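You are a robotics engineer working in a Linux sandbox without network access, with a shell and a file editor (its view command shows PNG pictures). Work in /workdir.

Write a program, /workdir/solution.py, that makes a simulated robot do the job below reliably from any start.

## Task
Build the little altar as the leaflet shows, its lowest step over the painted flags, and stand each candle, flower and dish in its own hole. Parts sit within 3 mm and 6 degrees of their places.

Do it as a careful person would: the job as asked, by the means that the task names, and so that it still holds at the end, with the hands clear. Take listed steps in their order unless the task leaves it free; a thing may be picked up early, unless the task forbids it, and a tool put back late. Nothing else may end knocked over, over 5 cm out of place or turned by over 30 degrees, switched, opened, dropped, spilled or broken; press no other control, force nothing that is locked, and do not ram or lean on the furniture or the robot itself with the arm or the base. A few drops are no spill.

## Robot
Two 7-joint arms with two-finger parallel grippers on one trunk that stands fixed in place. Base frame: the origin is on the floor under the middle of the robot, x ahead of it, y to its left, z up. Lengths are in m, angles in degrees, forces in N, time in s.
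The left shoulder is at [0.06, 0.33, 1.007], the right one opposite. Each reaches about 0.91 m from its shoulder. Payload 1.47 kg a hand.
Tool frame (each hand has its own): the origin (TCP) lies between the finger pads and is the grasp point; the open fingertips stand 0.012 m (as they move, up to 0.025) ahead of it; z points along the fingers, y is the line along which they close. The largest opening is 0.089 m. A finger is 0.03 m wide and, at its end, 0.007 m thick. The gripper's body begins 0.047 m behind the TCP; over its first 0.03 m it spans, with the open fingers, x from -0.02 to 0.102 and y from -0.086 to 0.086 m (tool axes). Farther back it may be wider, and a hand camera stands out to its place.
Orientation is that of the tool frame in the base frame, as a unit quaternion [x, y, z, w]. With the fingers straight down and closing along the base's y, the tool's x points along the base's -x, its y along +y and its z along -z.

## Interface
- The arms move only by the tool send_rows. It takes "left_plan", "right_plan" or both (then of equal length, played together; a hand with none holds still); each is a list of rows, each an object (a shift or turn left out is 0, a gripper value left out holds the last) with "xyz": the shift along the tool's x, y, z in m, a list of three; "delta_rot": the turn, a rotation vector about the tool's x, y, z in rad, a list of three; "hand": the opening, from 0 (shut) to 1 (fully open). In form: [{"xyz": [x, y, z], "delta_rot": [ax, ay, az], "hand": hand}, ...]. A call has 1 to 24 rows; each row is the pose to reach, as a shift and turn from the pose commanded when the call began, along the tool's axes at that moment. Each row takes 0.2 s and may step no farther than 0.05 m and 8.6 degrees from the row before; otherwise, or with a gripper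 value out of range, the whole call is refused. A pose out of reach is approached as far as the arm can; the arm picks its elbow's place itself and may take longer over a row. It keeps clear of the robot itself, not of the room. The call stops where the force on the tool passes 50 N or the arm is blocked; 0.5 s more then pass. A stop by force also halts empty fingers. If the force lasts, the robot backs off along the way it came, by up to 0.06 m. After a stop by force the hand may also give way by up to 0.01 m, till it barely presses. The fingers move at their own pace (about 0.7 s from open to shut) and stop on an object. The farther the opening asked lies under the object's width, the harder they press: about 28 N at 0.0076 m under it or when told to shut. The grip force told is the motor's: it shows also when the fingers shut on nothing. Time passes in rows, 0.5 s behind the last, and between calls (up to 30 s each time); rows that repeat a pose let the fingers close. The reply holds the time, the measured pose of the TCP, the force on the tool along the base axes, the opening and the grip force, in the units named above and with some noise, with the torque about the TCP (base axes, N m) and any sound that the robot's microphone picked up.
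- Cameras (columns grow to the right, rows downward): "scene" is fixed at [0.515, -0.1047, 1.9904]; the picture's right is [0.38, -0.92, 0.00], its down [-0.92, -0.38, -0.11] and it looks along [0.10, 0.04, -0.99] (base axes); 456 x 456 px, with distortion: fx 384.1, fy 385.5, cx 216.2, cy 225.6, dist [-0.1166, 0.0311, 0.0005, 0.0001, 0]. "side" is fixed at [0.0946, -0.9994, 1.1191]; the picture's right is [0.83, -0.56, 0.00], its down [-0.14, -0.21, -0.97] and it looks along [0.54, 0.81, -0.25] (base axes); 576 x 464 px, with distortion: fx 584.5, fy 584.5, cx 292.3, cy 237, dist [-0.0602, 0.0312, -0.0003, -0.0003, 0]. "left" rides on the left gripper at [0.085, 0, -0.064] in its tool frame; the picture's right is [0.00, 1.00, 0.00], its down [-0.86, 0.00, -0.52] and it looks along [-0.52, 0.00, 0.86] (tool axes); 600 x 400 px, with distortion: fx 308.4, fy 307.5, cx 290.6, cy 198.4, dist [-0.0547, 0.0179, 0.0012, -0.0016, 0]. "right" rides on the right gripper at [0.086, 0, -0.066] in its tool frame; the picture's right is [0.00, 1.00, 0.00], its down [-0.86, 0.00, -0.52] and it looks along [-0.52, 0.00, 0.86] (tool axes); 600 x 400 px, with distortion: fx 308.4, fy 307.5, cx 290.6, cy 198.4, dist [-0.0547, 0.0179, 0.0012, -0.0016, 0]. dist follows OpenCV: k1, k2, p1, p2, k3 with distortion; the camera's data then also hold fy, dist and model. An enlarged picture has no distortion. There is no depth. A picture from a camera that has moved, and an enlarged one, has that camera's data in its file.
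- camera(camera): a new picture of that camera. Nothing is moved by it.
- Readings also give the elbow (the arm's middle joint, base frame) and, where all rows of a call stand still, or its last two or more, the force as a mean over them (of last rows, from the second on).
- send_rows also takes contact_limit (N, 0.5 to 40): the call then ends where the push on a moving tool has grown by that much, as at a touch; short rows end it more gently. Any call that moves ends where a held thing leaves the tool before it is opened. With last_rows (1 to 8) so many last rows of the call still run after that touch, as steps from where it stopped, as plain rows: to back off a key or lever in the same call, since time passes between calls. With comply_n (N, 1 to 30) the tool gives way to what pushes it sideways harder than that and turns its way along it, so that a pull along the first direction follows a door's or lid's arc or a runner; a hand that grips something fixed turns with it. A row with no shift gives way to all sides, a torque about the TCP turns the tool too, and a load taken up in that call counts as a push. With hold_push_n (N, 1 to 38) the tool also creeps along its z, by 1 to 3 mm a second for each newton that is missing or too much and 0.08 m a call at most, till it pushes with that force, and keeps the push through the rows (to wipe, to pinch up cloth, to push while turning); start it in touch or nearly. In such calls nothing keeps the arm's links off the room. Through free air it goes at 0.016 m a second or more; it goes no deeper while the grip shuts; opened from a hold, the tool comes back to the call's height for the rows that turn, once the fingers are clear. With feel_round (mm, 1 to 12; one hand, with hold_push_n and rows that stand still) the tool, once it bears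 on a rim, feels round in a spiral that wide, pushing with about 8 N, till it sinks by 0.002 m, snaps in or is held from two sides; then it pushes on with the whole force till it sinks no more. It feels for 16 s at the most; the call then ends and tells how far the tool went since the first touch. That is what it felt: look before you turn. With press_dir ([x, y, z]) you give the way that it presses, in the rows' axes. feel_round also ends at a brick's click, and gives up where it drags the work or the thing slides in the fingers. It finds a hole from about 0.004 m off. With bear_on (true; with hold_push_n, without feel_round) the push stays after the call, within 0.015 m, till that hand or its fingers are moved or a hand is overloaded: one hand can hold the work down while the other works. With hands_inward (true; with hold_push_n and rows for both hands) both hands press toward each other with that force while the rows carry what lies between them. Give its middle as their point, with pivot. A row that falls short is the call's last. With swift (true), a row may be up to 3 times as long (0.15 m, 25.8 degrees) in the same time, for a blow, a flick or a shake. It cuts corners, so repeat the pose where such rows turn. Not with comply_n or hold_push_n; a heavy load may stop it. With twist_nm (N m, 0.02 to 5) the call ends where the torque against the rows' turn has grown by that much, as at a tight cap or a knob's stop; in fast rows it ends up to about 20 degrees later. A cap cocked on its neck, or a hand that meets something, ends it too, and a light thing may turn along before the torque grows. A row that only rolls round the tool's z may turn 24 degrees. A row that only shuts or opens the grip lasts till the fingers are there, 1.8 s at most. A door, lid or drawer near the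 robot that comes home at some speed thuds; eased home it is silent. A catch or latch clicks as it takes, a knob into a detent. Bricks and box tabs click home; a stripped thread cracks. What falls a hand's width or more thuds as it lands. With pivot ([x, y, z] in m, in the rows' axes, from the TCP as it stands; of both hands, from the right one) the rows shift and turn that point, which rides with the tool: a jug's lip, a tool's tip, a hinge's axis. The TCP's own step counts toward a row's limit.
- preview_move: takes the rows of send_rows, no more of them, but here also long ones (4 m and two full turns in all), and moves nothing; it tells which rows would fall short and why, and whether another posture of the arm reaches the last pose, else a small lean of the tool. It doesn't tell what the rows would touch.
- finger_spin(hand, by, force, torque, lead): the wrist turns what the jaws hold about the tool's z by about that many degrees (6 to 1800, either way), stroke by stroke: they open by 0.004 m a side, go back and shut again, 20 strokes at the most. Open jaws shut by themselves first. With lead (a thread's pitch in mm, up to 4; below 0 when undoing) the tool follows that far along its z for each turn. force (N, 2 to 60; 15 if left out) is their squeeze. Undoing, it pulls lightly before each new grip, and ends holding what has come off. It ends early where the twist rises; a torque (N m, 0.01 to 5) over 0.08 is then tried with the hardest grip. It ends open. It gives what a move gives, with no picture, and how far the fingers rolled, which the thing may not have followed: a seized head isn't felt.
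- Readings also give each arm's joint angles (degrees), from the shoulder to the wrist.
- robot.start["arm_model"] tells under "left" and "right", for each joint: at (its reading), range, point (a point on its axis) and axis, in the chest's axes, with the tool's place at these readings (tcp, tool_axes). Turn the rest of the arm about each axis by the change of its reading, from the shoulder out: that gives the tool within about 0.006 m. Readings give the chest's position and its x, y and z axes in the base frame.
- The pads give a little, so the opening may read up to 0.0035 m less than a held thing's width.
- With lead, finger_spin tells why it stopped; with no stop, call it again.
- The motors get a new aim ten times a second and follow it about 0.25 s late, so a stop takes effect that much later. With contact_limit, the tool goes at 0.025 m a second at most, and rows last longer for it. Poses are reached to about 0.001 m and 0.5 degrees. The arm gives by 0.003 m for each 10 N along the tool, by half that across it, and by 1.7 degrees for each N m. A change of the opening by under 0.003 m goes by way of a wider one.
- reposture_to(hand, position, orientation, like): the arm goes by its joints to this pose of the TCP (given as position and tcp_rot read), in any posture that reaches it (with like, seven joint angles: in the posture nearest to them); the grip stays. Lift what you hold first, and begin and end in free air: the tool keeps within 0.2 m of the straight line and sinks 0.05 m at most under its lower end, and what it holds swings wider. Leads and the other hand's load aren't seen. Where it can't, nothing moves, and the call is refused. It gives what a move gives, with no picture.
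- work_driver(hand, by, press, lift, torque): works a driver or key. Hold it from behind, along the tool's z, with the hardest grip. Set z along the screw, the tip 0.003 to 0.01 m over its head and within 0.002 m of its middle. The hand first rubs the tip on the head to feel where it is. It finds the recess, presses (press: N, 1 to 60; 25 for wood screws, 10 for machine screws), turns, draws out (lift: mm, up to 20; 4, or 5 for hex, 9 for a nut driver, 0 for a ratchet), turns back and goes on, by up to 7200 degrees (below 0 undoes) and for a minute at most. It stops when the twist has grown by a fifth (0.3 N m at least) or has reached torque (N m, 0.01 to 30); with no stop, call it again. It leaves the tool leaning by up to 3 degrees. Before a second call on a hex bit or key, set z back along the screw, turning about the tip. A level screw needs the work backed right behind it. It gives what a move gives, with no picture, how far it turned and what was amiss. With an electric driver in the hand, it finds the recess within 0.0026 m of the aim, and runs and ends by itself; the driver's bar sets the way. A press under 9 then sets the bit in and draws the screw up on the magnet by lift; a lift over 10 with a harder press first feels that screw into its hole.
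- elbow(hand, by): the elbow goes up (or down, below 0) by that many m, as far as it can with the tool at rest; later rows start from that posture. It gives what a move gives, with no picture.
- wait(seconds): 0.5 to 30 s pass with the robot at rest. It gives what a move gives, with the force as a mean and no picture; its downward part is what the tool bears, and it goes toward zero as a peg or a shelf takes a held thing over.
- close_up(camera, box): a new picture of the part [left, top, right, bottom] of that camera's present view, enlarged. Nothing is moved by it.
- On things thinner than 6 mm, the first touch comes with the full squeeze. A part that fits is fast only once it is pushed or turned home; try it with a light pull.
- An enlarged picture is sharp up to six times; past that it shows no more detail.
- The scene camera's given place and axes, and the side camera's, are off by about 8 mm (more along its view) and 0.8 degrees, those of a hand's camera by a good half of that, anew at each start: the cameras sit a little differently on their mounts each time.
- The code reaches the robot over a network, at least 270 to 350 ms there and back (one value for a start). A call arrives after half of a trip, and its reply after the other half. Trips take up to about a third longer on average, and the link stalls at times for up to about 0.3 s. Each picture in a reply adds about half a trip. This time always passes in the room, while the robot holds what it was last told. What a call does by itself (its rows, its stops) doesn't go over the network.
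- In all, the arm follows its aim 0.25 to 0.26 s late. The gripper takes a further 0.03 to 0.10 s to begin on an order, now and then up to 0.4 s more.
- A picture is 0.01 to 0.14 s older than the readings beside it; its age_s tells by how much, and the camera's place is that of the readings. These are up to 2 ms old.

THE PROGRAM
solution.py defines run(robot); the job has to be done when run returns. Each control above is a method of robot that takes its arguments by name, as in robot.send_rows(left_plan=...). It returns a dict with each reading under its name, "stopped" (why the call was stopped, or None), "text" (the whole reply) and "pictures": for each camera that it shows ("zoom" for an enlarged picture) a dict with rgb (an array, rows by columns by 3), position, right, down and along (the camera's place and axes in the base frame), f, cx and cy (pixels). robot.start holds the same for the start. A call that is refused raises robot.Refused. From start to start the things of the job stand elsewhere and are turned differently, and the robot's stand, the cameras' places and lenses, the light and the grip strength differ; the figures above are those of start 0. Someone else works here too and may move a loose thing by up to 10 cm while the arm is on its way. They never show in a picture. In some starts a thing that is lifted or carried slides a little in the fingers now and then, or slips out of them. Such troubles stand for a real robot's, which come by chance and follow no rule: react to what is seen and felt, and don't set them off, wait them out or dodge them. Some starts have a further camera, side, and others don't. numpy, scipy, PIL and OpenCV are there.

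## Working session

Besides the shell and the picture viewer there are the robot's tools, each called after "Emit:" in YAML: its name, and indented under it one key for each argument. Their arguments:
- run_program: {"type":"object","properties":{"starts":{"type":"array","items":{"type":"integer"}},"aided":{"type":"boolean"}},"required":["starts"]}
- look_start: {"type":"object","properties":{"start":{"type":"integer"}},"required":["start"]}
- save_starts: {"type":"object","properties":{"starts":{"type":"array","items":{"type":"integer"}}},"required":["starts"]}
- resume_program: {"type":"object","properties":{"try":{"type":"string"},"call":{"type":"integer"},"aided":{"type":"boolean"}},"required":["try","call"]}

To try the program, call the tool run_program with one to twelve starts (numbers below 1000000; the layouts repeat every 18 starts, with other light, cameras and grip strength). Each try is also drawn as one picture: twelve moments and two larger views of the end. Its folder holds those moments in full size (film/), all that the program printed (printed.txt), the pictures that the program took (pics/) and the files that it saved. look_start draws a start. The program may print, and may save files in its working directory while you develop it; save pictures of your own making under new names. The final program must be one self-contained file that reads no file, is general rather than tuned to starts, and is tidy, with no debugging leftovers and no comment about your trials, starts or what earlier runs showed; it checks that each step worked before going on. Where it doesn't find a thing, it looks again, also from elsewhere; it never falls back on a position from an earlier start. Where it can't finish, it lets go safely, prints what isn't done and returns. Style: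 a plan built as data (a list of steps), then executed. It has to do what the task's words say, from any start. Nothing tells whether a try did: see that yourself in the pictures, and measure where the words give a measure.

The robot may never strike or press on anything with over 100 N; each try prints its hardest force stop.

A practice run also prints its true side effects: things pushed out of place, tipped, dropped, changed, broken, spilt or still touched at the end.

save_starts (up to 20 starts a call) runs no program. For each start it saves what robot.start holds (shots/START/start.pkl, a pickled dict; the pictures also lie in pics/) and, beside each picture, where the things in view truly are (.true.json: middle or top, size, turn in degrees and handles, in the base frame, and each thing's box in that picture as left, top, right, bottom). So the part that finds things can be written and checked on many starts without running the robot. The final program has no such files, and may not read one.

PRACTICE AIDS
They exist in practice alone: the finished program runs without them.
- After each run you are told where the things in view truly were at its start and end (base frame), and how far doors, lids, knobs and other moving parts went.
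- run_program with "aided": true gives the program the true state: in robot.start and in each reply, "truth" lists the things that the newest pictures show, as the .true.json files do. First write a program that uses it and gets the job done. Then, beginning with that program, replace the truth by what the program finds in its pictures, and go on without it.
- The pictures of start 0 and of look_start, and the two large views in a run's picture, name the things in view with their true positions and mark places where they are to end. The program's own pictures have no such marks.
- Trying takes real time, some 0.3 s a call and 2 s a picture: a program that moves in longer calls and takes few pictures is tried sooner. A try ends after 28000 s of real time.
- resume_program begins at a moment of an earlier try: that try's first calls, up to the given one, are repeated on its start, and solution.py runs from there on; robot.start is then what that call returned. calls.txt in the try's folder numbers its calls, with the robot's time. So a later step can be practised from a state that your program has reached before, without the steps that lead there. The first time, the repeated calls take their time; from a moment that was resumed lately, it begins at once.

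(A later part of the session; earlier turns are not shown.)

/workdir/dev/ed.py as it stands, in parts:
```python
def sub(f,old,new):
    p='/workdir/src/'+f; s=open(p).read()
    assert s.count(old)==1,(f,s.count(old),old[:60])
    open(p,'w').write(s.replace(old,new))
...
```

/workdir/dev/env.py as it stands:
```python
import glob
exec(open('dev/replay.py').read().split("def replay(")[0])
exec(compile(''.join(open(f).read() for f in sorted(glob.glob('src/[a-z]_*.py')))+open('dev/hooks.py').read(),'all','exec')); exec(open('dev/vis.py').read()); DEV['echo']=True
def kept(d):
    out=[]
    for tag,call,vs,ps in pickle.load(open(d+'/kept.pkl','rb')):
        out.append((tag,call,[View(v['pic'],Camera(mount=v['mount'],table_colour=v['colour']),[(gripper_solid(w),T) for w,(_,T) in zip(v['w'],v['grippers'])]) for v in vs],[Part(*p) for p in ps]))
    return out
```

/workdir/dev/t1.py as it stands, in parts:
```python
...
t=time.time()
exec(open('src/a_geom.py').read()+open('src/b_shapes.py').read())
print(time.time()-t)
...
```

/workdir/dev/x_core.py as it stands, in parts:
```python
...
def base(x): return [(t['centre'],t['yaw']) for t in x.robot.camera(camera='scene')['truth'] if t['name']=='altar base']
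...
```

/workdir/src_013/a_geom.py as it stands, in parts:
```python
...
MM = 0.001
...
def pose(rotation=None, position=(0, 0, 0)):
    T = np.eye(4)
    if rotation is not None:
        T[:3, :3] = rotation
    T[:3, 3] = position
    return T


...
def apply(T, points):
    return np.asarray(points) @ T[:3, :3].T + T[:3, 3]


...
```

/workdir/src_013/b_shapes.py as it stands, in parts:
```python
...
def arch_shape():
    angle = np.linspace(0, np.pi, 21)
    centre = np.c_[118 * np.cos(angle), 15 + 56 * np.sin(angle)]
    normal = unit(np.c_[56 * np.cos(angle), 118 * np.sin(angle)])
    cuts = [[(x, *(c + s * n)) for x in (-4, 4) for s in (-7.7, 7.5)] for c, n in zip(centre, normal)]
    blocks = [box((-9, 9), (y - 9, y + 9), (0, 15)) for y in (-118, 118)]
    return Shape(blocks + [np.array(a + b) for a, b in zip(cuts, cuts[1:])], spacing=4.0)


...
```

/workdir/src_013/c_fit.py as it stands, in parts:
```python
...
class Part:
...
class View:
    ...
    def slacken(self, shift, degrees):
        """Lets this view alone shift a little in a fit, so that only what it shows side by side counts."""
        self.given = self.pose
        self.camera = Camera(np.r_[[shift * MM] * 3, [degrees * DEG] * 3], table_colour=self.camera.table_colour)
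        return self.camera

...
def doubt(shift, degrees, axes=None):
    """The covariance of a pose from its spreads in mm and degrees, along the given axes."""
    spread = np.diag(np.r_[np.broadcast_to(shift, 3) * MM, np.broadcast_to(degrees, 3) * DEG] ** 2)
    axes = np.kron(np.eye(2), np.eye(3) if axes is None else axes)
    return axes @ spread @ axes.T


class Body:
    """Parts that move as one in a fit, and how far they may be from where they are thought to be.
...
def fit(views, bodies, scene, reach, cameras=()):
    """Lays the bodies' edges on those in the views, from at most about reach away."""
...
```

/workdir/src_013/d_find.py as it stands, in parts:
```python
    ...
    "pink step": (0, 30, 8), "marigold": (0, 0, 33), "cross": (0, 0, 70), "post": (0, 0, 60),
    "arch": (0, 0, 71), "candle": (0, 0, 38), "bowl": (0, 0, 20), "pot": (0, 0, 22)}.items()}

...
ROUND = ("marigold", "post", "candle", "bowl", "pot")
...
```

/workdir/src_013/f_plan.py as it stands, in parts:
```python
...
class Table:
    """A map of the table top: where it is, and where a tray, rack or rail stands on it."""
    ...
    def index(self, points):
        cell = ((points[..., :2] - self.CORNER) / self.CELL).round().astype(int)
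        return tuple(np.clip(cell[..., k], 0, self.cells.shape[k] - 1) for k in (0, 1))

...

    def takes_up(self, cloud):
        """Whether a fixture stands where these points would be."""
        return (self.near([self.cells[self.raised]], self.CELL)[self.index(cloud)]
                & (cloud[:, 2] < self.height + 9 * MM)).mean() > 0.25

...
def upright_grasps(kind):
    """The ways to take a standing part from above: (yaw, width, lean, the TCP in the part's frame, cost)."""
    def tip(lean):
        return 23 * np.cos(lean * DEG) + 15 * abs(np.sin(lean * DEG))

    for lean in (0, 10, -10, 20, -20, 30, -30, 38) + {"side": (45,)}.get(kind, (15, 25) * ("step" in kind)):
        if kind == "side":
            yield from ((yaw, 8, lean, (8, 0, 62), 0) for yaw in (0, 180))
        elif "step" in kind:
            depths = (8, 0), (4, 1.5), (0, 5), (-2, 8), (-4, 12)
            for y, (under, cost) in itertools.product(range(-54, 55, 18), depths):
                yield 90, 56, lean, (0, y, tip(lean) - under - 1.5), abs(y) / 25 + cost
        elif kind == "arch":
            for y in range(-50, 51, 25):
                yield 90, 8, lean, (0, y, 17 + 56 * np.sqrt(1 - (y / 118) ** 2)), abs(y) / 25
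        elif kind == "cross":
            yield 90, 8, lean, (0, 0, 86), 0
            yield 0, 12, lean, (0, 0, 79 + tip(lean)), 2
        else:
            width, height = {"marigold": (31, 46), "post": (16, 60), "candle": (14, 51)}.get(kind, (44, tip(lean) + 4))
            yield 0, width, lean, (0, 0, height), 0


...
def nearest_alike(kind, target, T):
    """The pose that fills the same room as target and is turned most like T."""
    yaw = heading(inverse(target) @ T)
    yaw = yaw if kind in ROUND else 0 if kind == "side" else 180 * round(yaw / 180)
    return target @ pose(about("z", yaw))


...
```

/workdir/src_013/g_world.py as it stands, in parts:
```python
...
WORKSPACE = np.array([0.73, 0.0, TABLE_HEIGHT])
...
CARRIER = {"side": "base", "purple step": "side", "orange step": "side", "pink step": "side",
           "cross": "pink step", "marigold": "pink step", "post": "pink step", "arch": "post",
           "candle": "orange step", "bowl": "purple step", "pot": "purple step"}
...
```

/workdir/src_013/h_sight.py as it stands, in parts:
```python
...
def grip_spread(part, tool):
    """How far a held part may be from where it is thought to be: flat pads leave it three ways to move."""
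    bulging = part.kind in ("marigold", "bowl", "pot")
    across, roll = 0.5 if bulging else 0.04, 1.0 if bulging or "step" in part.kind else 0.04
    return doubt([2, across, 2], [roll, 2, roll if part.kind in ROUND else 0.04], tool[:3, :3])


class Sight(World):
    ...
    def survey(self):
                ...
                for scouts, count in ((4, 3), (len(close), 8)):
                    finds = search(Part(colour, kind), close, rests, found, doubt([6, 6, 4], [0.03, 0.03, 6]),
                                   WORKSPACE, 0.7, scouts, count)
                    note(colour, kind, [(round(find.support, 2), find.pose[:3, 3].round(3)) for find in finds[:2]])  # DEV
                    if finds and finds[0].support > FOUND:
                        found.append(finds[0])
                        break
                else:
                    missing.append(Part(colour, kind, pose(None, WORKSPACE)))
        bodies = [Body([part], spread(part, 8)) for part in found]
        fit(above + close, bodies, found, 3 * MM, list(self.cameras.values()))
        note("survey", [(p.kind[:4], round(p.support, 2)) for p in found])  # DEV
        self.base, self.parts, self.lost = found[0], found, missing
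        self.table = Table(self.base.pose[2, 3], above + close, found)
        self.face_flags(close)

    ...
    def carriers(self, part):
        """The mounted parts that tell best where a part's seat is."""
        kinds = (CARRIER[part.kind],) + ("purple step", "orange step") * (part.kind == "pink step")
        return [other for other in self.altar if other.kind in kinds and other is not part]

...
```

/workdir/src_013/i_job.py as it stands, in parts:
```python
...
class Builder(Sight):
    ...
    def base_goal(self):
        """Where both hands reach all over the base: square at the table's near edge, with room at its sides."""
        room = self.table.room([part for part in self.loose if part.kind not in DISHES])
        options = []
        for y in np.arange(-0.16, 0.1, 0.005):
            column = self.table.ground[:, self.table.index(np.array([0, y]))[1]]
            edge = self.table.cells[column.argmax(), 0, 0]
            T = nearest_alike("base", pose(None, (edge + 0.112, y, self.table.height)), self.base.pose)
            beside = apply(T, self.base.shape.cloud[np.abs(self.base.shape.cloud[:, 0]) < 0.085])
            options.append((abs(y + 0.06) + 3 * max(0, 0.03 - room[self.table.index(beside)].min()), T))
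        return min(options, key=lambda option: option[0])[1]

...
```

View /workdir/v/a.png

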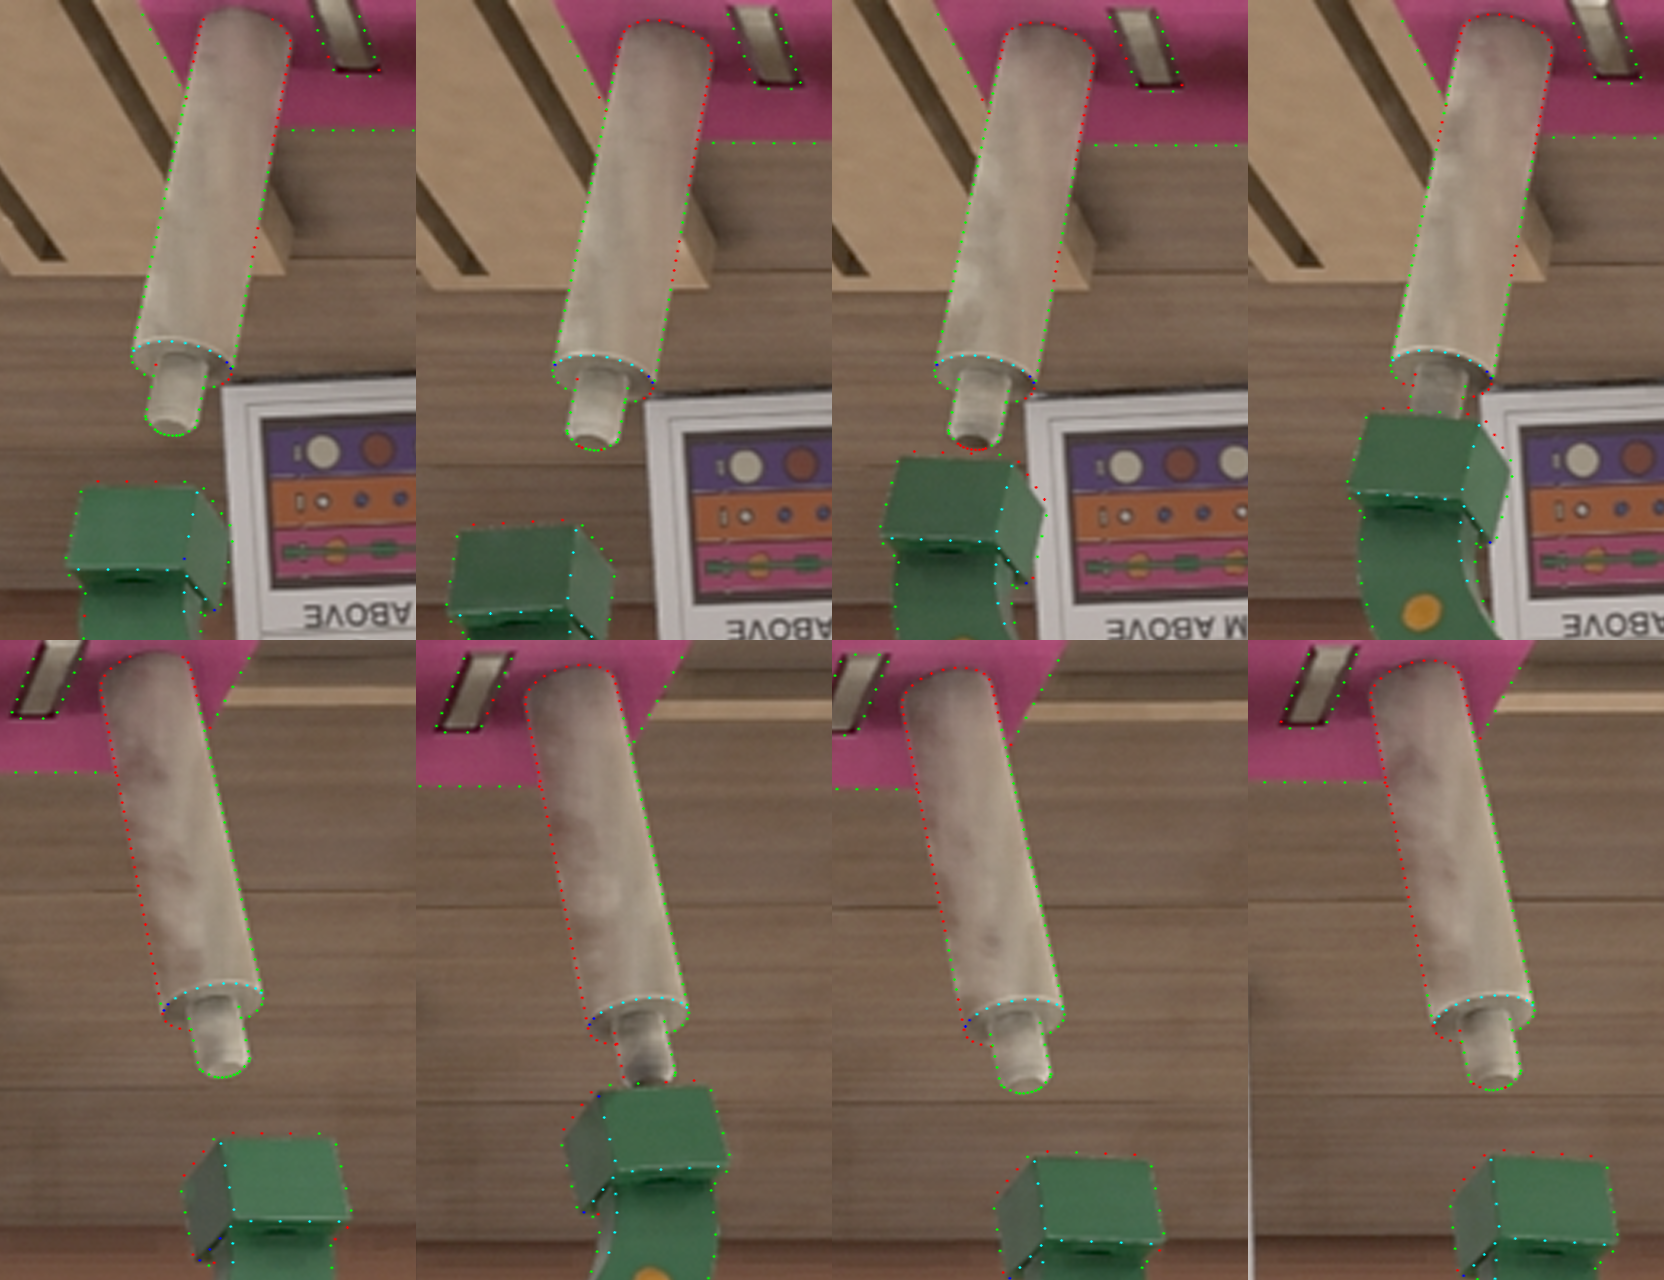

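```bash
cd /workdir; export OMP_NUM_THREADS=1; cat > /tmp/k.py <<'E'
import sys
exec(open('dev/env.py').read())
for name in sys.argv[1:]:
  K=kept('runs/'+name)
  for tag,call,views,parts in K:
    arch=[p for p in parts if p.kind=='arch'][0]
    if tag!='gauge' or arch.pose[2,3]<0.9 or arch.pose[2,3]-0.93<0.012: continue
    out=[]
    posts=[p for p in parts if p.kind=='post']
    alt=[p for p in parts if p is not arch and (p.pose[2,3]>0.77 or p.kind in('base','side'))]
    P0={p:p.pose.copy() for p in parts}; G0=[(v.given.copy(),v.camera) for v in views]
    tool=views[0].blockers[1][1] if np.linalg.norm(views[0].blockers[1][1][:3,3]-views[0].given[:3,3])<.15 else views[0].blockers[0][1]
    def rel():
        return np.array([apply(arch.pose,np.array([0,s*.118,0]))[:2] for s in (-1,1)]).round(9)
    def pp(): return np.array([p.pose[:2,3] for p in sorted(posts,key=lambda p:p.pose[1,3])])
    r0=np.sort(rel(),axis=0) ; base=(rel()[np.argsort(rel()[:,1])]-pp())
    for kinds in (('post',),('post','pink step'),('post','pink step','orange step','cross')):
        for p in parts: p.pose=P0[p].copy()
        for v,(g,c) in zip(views,G0): v.given,v.camera=g,c
        mounts=[v.slacken(*s) for v,s in zip(views,((0.5,.15),(1.5,.3)))]
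        bodies=[Body([arch],grip_spread(arch,tool)),Body([p for p in alt if p.kind in kinds],doubt([4,4,.7],[.01,.01,2]),alt)]
        fit(views,bodies,parts,3*MM,mounts)
        out.append(((rel()[np.argsort(rel()[:,1])]-pp())-base).ravel()*1000)
    print(name,call,*[str(o.round(1)) for o in out])
E
(python dev/replay.py runs/013_start109 330 > /tmp/r1.log 2>&1 &  python dev/replay.py runs/013_start112 340 > /tmp/r2.log 2>&1; wait);  python /tmp/k.py 013_start110 013_start111 013_start109 013_start112
```

```text
013_start110 347 [-0.1  0.   0.   0. ] [ 0.4 -0.2 -0.5 -0.2] [ 0.7 -0.3 -0.6 -0.3]
013_start110 354 [ 0.1 -0.   0.1 -0. ] [ 0.4 -0.2 -0.6 -0.2] [ 0.4 -0.2 -0.9 -0.2]
013_start110 361 [-0. -0. -0. -0.] [-0.1 -0.1 -0.5 -0.1] [-0.2 -0.1 -0.7 -0.1]
013_start110 390 [-0.1  0.   0.1  0. ] [ 0.3 -0.2 -0.3 -0.2] [ 0.4 -0.1 -0.2 -0.1]
013_start111 320 [ 0.1 -0.   0.1 -0. ] [-0.1 -0.2 -1.1 -0.1] [-0.3 -0.1 -1.2 -0.1]
013_start111 327 [-0.1  0.1 -0.   0.1] [-0.7  0.1 -0.3  0.1] [-1.   0.2 -0.5  0.2]
013_start111 334 [-0.1 -0.  -0.1 -0.1] [-0.8  0.  -0.2  0. ] [-0.6  0.2  0.   0.2]
013_start111 359 [-0.2  0.2  0.8  0.1] [-0.5  0.1 -0.4  0. ] [-0.3 -0.2 -0.3 -0.2]
013_start109 319 [-0.1 -0.   0.  -0. ] [ 0.3 -0.1  0.1 -0.1] [ 0.5 -0.2  0.1 -0.2]
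013_start112 323 [-0.1  0.  -0.   0. ] [ 0.1 -0.1 -0.4 -0.1] [ 0.5 -0.3 -0.  -0.3]
```

```bash
cd /workdir; cat > /tmp/e.py <<'E'
exec(open('dev/ed.py').read())
sub('src/i_job.py','''        options = []
        for y in np.arange(-0.16, 0.1, 0.005):
            column = self.table.ground[:, self.table.index(np.array([0, y]))[1]]
            edge = self.table.cells[column.argmax(), 0, 0]
            T = nearest_alike("base", pose(None, (edge + 0.112, y, self.table.height)), self.base.pose)
''','''        options = []
        for y in np.arange(-0.16, 0.1, 0.005):
            T = pose(None, (self.table.near_edge(y) + 0.112, y, self.table.height))
            T = nearest_alike("base", T, self.base.pose)
''')
sub('src/f_plan.py','''    def takes_up(self, cloud):''','''    def near_edge(self, y):
        """The x at which the table begins, along most of a stretch round that y."""
        stretch = np.abs(self.cells[0, :, 1] - y) < 0.2
        return np.median(self.cells[self.ground[:, stretch].argmax(0), 0, 0])

    def takes_up(self, cloud):''')
sub('src/h_sight.py','missing.append(Part(colour, kind, pose(None, WORKSPACE)))','missing.append(finds[0] if finds else Part(colour, kind, pose(None, WORKSPACE)))')
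sub('src/h_sight.py','Table(self.base.pose[2, 3], above + close, found)','Table(self.base.pose[2, 3], above + close, found + missing)')
sub('src/h_sight.py','''        kinds = (CARRIER[part.kind],) + ("purple step", "orange step") * (part.kind == "pink step")
''','''        also = {"pink step": ("purple step", "orange step"), "arch": ("orange step", "pink step")}
        kinds = (CARRIER[part.kind], *also.get(part.kind, ()))
''')
sub('src/h_sight.py','''    return doubt([2, across, 2], [roll, 2, roll if part.kind in ROUND else 0.04], tool[:3, :3])
''','''    lever = np.eye(6)
    lever[:3, 3:] = np.cross(part.pose[:3, 3] - tool[:3, 3], np.eye(3))
    return lever @ doubt([2, across, 2], [roll, 2, roll if part.kind in ROUND else 0.04], tool[:3, :3]) @ lever.T
''')
sub('src/b_shapes.py','15 + 56 * np.sin(angle)','14 + 56 * np.sin(angle)')
sub('src/b_shapes.py','(y - 9, y + 9), (0, 15))','(y - 9, y + 9), (0, 14))')
sub('src/f_plan.py','17 + 56 * np.sqrt','16 + 56 * np.sqrt')
sub('src/d_find.py','"arch": (0, 0, 71)','"arch": (0, 0, 70)')
E
python /tmp/e.py; cat build.sh; cat src/e_arms.py
```

```text
#!/bin/bash
# ./build.sh dev|final
cd /workdir
if [ "$1" = final ]; then cat src/[a-z]_*.py | grep -v '# DEV$' > solution.py
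else cat src/[a-z]_*.py dev/hooks.py > solution.py; fi
python3 -m py_compile solution.py && wc -l solution.py


# ---------------------------------------------------------------- the arms

SIGN = {"left": 1, "right": -1}
OTHER = {"left": "right", "right": "left"}
FULL_OPENING = 0.089
UPPER_ARM, FOREARM, WRIST_OFFSET, WRIST_TO_TOOL = 0.2977, 0.3512, 0.076, 0.2468
DOWN = np.diag([1.0, -1.0, -1.0])      # fingers down, the hand's camera on the far side


class Trouble(Exception):
    """Something didn't go as expected; the step may be tried again."""


def shoulder(hand):
    return np.array([0.06, 0.33 * SIGN[hand], 1.007])


def tool_axes(yaw, lean):
    """The tool's axes with its camera toward yaw and its fingers leaning that way by lean."""
    return about("z", yaw) @ about("y", -lean) @ DOWN


def wrap(degrees):
    return (degrees + 180) % 360 - 180


class Posture:
    """The arm's elbow-up posture for a tool pose: joint angles, elbow, wrist and the reach to spare."""

    def __init__(self, hand, T):
        z, root = T[:3, 2], shoulder(hand)
        flange = T[:3, 3] - WRIST_TO_TOOL * z
        forearm = flange - root
        for _ in range(4):
            out = unit(forearm - (forearm @ z) * z)
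            self.wrist = flange - WRIST_OFFSET * out
            line = self.wrist - root
            ahead, span = unit(line * [1, 1, 0]), np.linalg.norm(line)
            cosine = (UPPER_ARM ** 2 + span ** 2 - FOREARM ** 2) / (2 * UPPER_ARM * span)
            rise = np.arcsin(line[2] / span) + np.arccos(np.clip(cosine, -1, 1))
            self.elbow = root + UPPER_ARM * (np.cos(rise) * ahead + np.sin(rise) * UP)
            slope = np.arcsin(unit(self.wrist - self.elbow)[2]) - 12.75 * DEG
            forearm = np.cos(slope) * ahead + np.sin(slope) * UP
        self.spare = UPPER_ARM + FOREARM - span
        left, hinge, mirror = np.cross(UP, ahead), unit(np.cross(forearm, z)), -SIGN[hand]
        self.joints = np.array([
            mirror * np.arctan2(ahead[1], ahead[0]), 79.84 * DEG - rise, 0, 10.16 * DEG + rise - slope,
            mirror * np.arctan2(np.cross(left, hinge) @ forearm, left @ hinge), np.arccos(forearm @ z),
            mirror * np.arctan2(np.cross(out, T[:3, 0]) @ z, out @ T[:3, 0])]) / DEG

    @property
    def strain(self):
        """How awkward the posture is; infinite where the arm shouldn't go."""
        twist, bend, roll = np.abs(self.joints[4:])
        if self.spare < 6 * MM or twist > 80 or not 12 < bend < 150 or roll > 160:
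            return np.inf
        stretch = max(0, 3 - self.spare / (10 * MM))
        return stretch + (max(0, 35 - bend) / 12) ** 2 + (twist / 50) ** 2 + (roll / 140) ** 2


def within_reach(hand, T):
    """The pose, leant outward if the arm can't reach it otherwise."""
    axis = unit(np.cross(T[:3, 3] - shoulder(hand), UP))
    for _ in range(4):
        short = 4 * MM - Posture(hand, T).spare
        if short <= 0:
            break
        T = moved(T, np.r_[0, 0, 0, axis * min(short / WRIST_TO_TOOL, 5 * DEG)])
    return T


def arm_balls(hand, T):
    """Balls (middle, radius) that cover the hand, the wrist and the forearm."""
    posture = Posture(hand, T)
    local = np.array([(0, 32, 0, 32), (0, -32, 0, 32), (0, 42, -60, 48), (0, -42, -60, 48), (80, 0, -72, 30),
                      (0, 0, -125, 58), (0, 0, -190, 60), (0, 0, -255, 62)]) * MM
    links = [np.r_[posture.wrist + share * (posture.elbow - posture.wrist), 0.065] for share in (0, 0.25, 0.5)]
    return np.vstack([np.c_[apply(T, local[:, :3]), local[:, 3]], links])


def arms_apart(a, b):
    return (np.linalg.norm(a[:, None, :3] - b[:, :3], axis=2) - a[:, 3:] - b[:, 3]).min()


def between(hand, A, B, shift, degrees):
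    """Poses from A to B in steps of at most that size; the wrist rolls the way that its joint allows."""
    ends = []
    for T in (A, B):
        axis = np.cross(-UP, T[:3, 2])
        lean = unit(axis) * np.arctan2(np.linalg.norm(axis), -T[2, 2])
        line = Posture(hand, T).wrist - shoulder(hand)
        bearing = np.arctan2(line[1], line[0]) / DEG
        yaw = bearing + wrap(heading(turn(-lean) @ T[:3, :3] @ DOWN) - bearing)
        ends.append(np.r_[T[:3, 3], lean, yaw])
    change = ends[1] - ends[0]
    angle = np.hypot(np.linalg.norm(change[3:6]) / DEG, change[6])
    count = max(1, int(np.ceil(max(np.linalg.norm(change[:3]) / shift, angle / degrees))))
    states = ends[0] + np.arange(1, count + 1)[:, None] / count * change
    return [pose(turn(s[3:6]) @ about("z", s[6]) @ DOWN, s[:3]) for s in states]


class Arms:
    """The robot's controls, in base-frame poses."""

    def __init__(self, robot):
        self.robot, self.state = robot, dict(robot.start)
        self.aims = {hand: self.tool(hand) for hand in HANDS}      # where each arm has been told to be

    def call(self, control, **arguments):
        try:
            reply = getattr(self.robot, control)(**arguments)
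        except self.robot.Refused as refusal:
            raise Trouble(f"{control} was refused: {refusal}") from refusal
        self.state.update(reply)
        return reply

    def tool(self, hand):
        return pose(Rotation.from_quat(self.state[hand + "_tcp_rot"]).as_matrix(), self.state[hand + "_position"])

    def opening(self, hand):
        return self.state[hand + "_grip_width"]

    def play(self, hand, poses, opening=None, **options):
        """Sends the poses as rows and tells why the robot stopped, if it did."""
        for first in range(0, len(poses), 24):
            rows = []
            for T in poses[first:first + 24]:
                step = inverse(self.aims[hand]) @ T
                rows.append({"xyz": step[:3, 3].tolist(), "delta_rot": turn_vector(step[:3, :3]).tolist()})
                if opening is not None:
                    rows[-1]["hand"] = float(np.clip(opening / FULL_OPENING, 0, 1))
            reply = self.call("send_rows", **{hand + "_plan": rows}, **options)
            if reply["stopped"] or "out of reach" in reply["text"] or "hold_push_n" in options:
                self.aims[hand] = self.tool(hand)
                return reply["stopped"] or ("out of reach" if "out of reach" in reply["text"] else None)
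            self.aims[hand] = T
        error = difference(self.tool(hand), T)
        self.aims[hand] = moved(T, error * (0.25 if np.linalg.norm(error[:2]) < 1.8 * MM else 0.8))
        return None

    def move(self, hand, way, shift=0.04, degrees=7.0, opening=None, **options):
        """Moves through the poses of way in rows of at most that size, and comes to rest."""
        poses, rows = [self.aims[hand]], []
        for T in way:
            poses += between(hand, poses[-1], T, shift, degrees)
        poses = poses[:1] + [within_reach(hand, T) for T in poses[1:]]
        for A, B in zip(poses, poses[1:]):
            rows += between(hand, A, B, 0.048, 8.0)
        return self.play(hand, rows + rows[-1:] * 2, opening, **options)

    def grip(self, hand, opening):
        self.play(hand, [self.aims[hand]] * 2, opening)
        return self.opening(hand)

    def reposture(self, hand, T):
        reply = self.call("reposture_to", hand=hand, position=T[:3, 3].tolist(), like=Posture(hand, T).joints.tolist(),
                          orientation=Rotation.from_matrix(T[:3, :3]).as_quat().tolist())
        self.aims[hand] = self.tool(hand) if reply["stopped"] else T

    def twisted(self, hand, degrees=50):
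        """Whether the arm has drifted that far from its elbow-up posture."""
        drift = np.abs(self.state[hand + "_joint angles"] - Posture(hand, self.tool(hand)).joints)
        return drift[2] > degrees or drift[4] > degrees + 20Traceback (most recent call last):
  File "/tmp/e.py", line 2, in <module>
    sub('src/i_job.py','''        options = []
    ~~~^^^^^^^^^^^^^^^^^^^^^^^^^^^^^^^^^^^^^^^
            for y in np.arange(-0.16, 0.1, 0.005):
            ^^^^^^^^^^^^^^^^^^^^^^^^^^^^^^^^^^^^^^
    ...<6 lines>...
                T = nearest_alike("base", T, self.base.pose)
                ^^^^^^^^^^^^^^^^^^^^^^^^^^^^^^^^^^^^^^^^^^^^
    ''')
    ^^^^
  File "<string>", line 2, in sub
FileNotFoundError: [Errno 2] No such file or directory: '/workdir/src/src/i_job.py'
```

View /workdir/runs/013_start112/film.png

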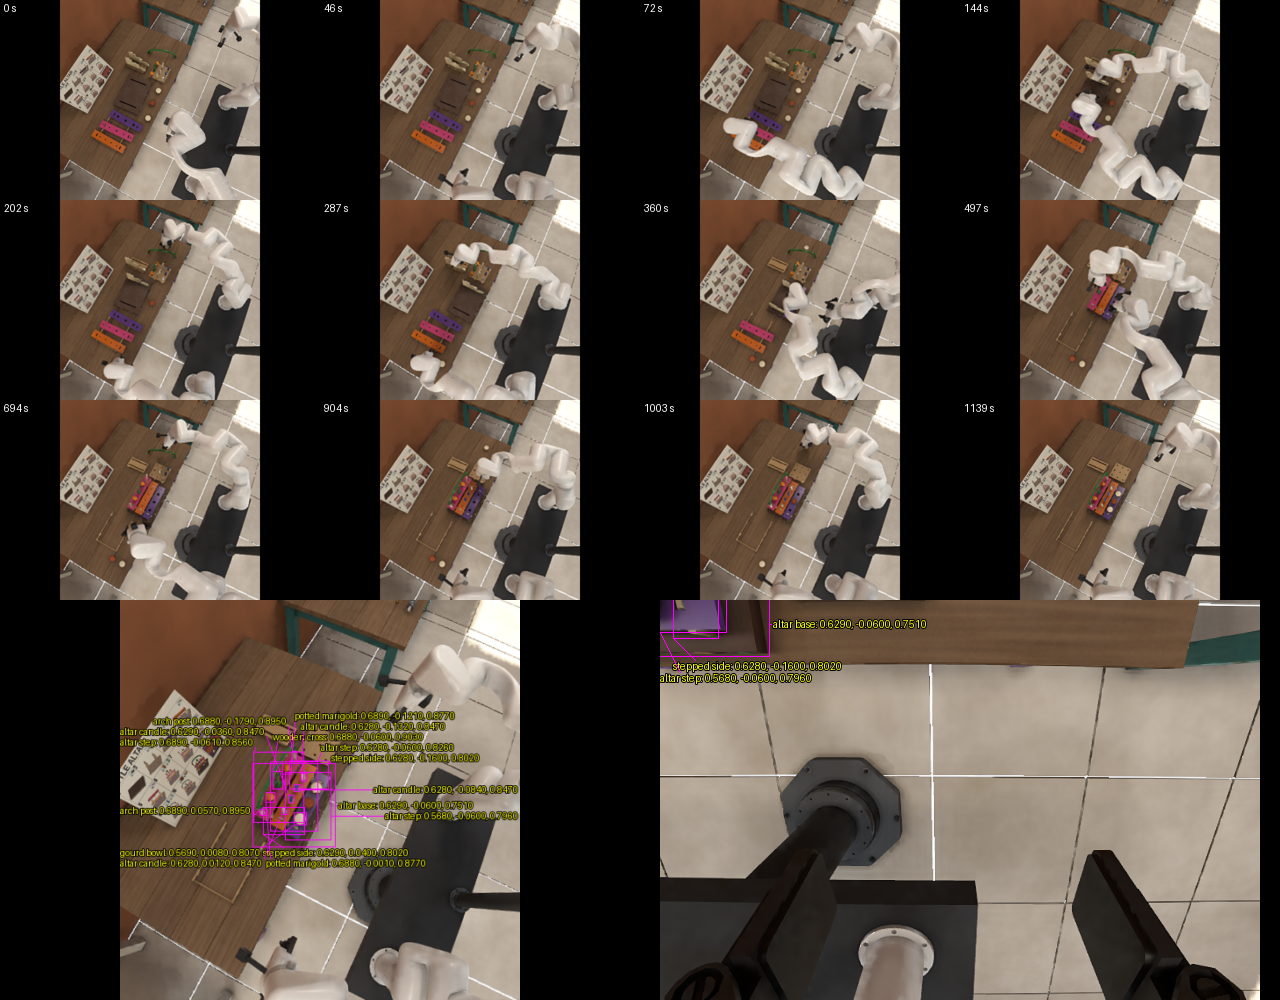

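```bash
cd /workdir; sed -i "s#'src/#'#g" /tmp/e.py; python /tmp/e.py && ./build.sh dev && diff -r src src_013 | grep -c '^[<>]'; sed -n 1,60p dev/fake.py | head -80
```

```text
1942 solution.py
29
"""Kinematic stand-in for the robot, to shake out logic errors offline. usage: fake.py start [events]"""
import sys, glob, os
src=''.join(open(f).read() for f in sorted(glob.glob('src/[a-z]_*.py')))+open('dev/hooks.py').read()
src=src.replace("        super().__init__(pieces)\n        samples = []","        super().__init__(pieces); self.holes=holes\n        samples = []")
open('/tmp/fake_src.py','w').write(src); exec(compile(src,'/tmp/fake_src.py','exec'))
exec(open('dev/vis.py').read())
TC=np.array([91,71,53.])
def rgb_of(name):
    line=COLOURS[name][2]; a,b,l=line[len(line)//2] if len(line)>2 else np.mean(line,0); g=l-(a+b)/3
    return np.clip((np.exp([g+a,g,g+b])-.03)*TC,0,255)
def faces(solid):
    if not hasattr(solid,'F'):
        solid.F=[]
        for k,(h,pl) in enumerate(zip(solid.hulls,solid.planes)):
            for p in pl:
                v=h.points[np.abs(h.points@p[:3]+p[3])<2e-6]
                if len(v)>2: solid.F.append((k,p,v))
    return solid.F
def render(T,f,c,size,items):
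    S=2; W,H=size[0]*S,size[1]*S; f=f*S; c=(np.array(c)+.5)*S-.5
    im=np.full((H,W,3),170,np.float32); iz=np.zeros((H,W),np.float32); I=inverse(T)
    def poly(v,n,d,col,bias=1):
        if v[:,2].min()<.01:
            hull=v[cv2.convexHull((v@np.linalg.svd(n[None])[2][1:].T).astype(np.float32),returnPoints=False)[:,0]]; out=[]
            for a,b in zip(hull,np.roll(hull,-1,0)):
                if a[2]>=.01: out.append(a)
                if (a[2]>=.01)!=(b[2]>=.01): out.append(a+(b-a)*(.01-a[2])/(b[2]-a[2]))
            if len(out)<3: return
            v=np.array(out)
        u=v[:,:2]/v[:,2:]*f+c; lo=np.maximum(u.min(0).astype(int)-1,0); hi=np.minimum(u.max(0).astype(int)+2,[W,H])
        if (hi<=lo).any(): return
        m=np.zeros((hi[1]-lo[1],hi[0]-lo[0]),np.uint8); cv2.fillPoly(m,[cv2.convexHull(((u-lo)*16).round().astype(np.int32))],1,8,4)
        z=-(n[0]*(np.arange(lo[0],hi[0])-c[0])/f+n[2]+n[1]*(np.arange(lo[1],hi[1])[:,None]-c[1])/f)/d
        z=np.clip(z,1/v[:,2].max(),1/v[:,2].min())*bias
        sl=np.s_[lo[1]:hi[1],lo[0]:hi[0]]; m=(m>0)&(z>iz[sl]); iz[sl][m]=z[m]; im[sl][m]=col
    for solid,P,name in items:
        M=I@P
        for k,p,v in faces(solid):
            n=M[:3,:3]@p[:3]; d=p[3]-n@M[:3,3]
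            if d<=1e-5: continue
            nm=(120,105,100) if k<2 and str(name) in('white','blue','yellow') else name
            col=rgb_of(nm) if isinstance(nm,str) else np.array(nm,float); nw=P[:3,:3]@p[:3]
            poly(apply(M,v),n,d,col*(.8+.2*nw[2]-.08*nw[0]+.04*nw[1]))
            if abs(p[2])>.999:
                for h in getattr(solid,'holes',()): poly(apply(M,np.c_[h*MM,np.full(len(h),v[0,2])]),n,d,col*.3,1.0005)
    im=cv2.GaussianBlur(cv2.resize(im,size,interpolation=cv2.INTER_AREA),(0,0),.6)
    return np.clip(im+np.random.randn(*im.shape)*2,0,255).astype(np.uint8)
class Fake:
    class Refused(Exception): pass
    def __init__(s,start,events=''):
        s.rng=np.random.default_rng(start); s.events=dict(e.split('=') for e in events.split(',') if e)
        st=pickle.load(open(f'shots/{start%18}/start.pkl','rb')); s.st=st; s.clock=0
        s.T={h:pose(Rotation.from_quat(st[h+'_tcp_rot']).as_matrix(),st[h+'_position']) for h in HANDS}; s.w={h:.089 for h in HANDS}
        s.lens={k:View(p,Camera()) for k,p in st['pictures'].items()}
        s.eye={h:inverse(s.T[h])@s.lens[h].given for h in HANDS}
        s.err={k:moved(pose(),s.rng.normal(size=6)*np.r_[[.004]*3,[.4*DEG]*3]) for k in s.lens}
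        s.P=[Part(*p) for p in pickle.load(open(f'dev/cal{start}.pkl','rb'))[1]]; s.base=s.P[0]; s.on=[]
        dz=.74-s.base.pose[2,3]
        for p in s.P:
            p.pose[2,3]+=dz
```

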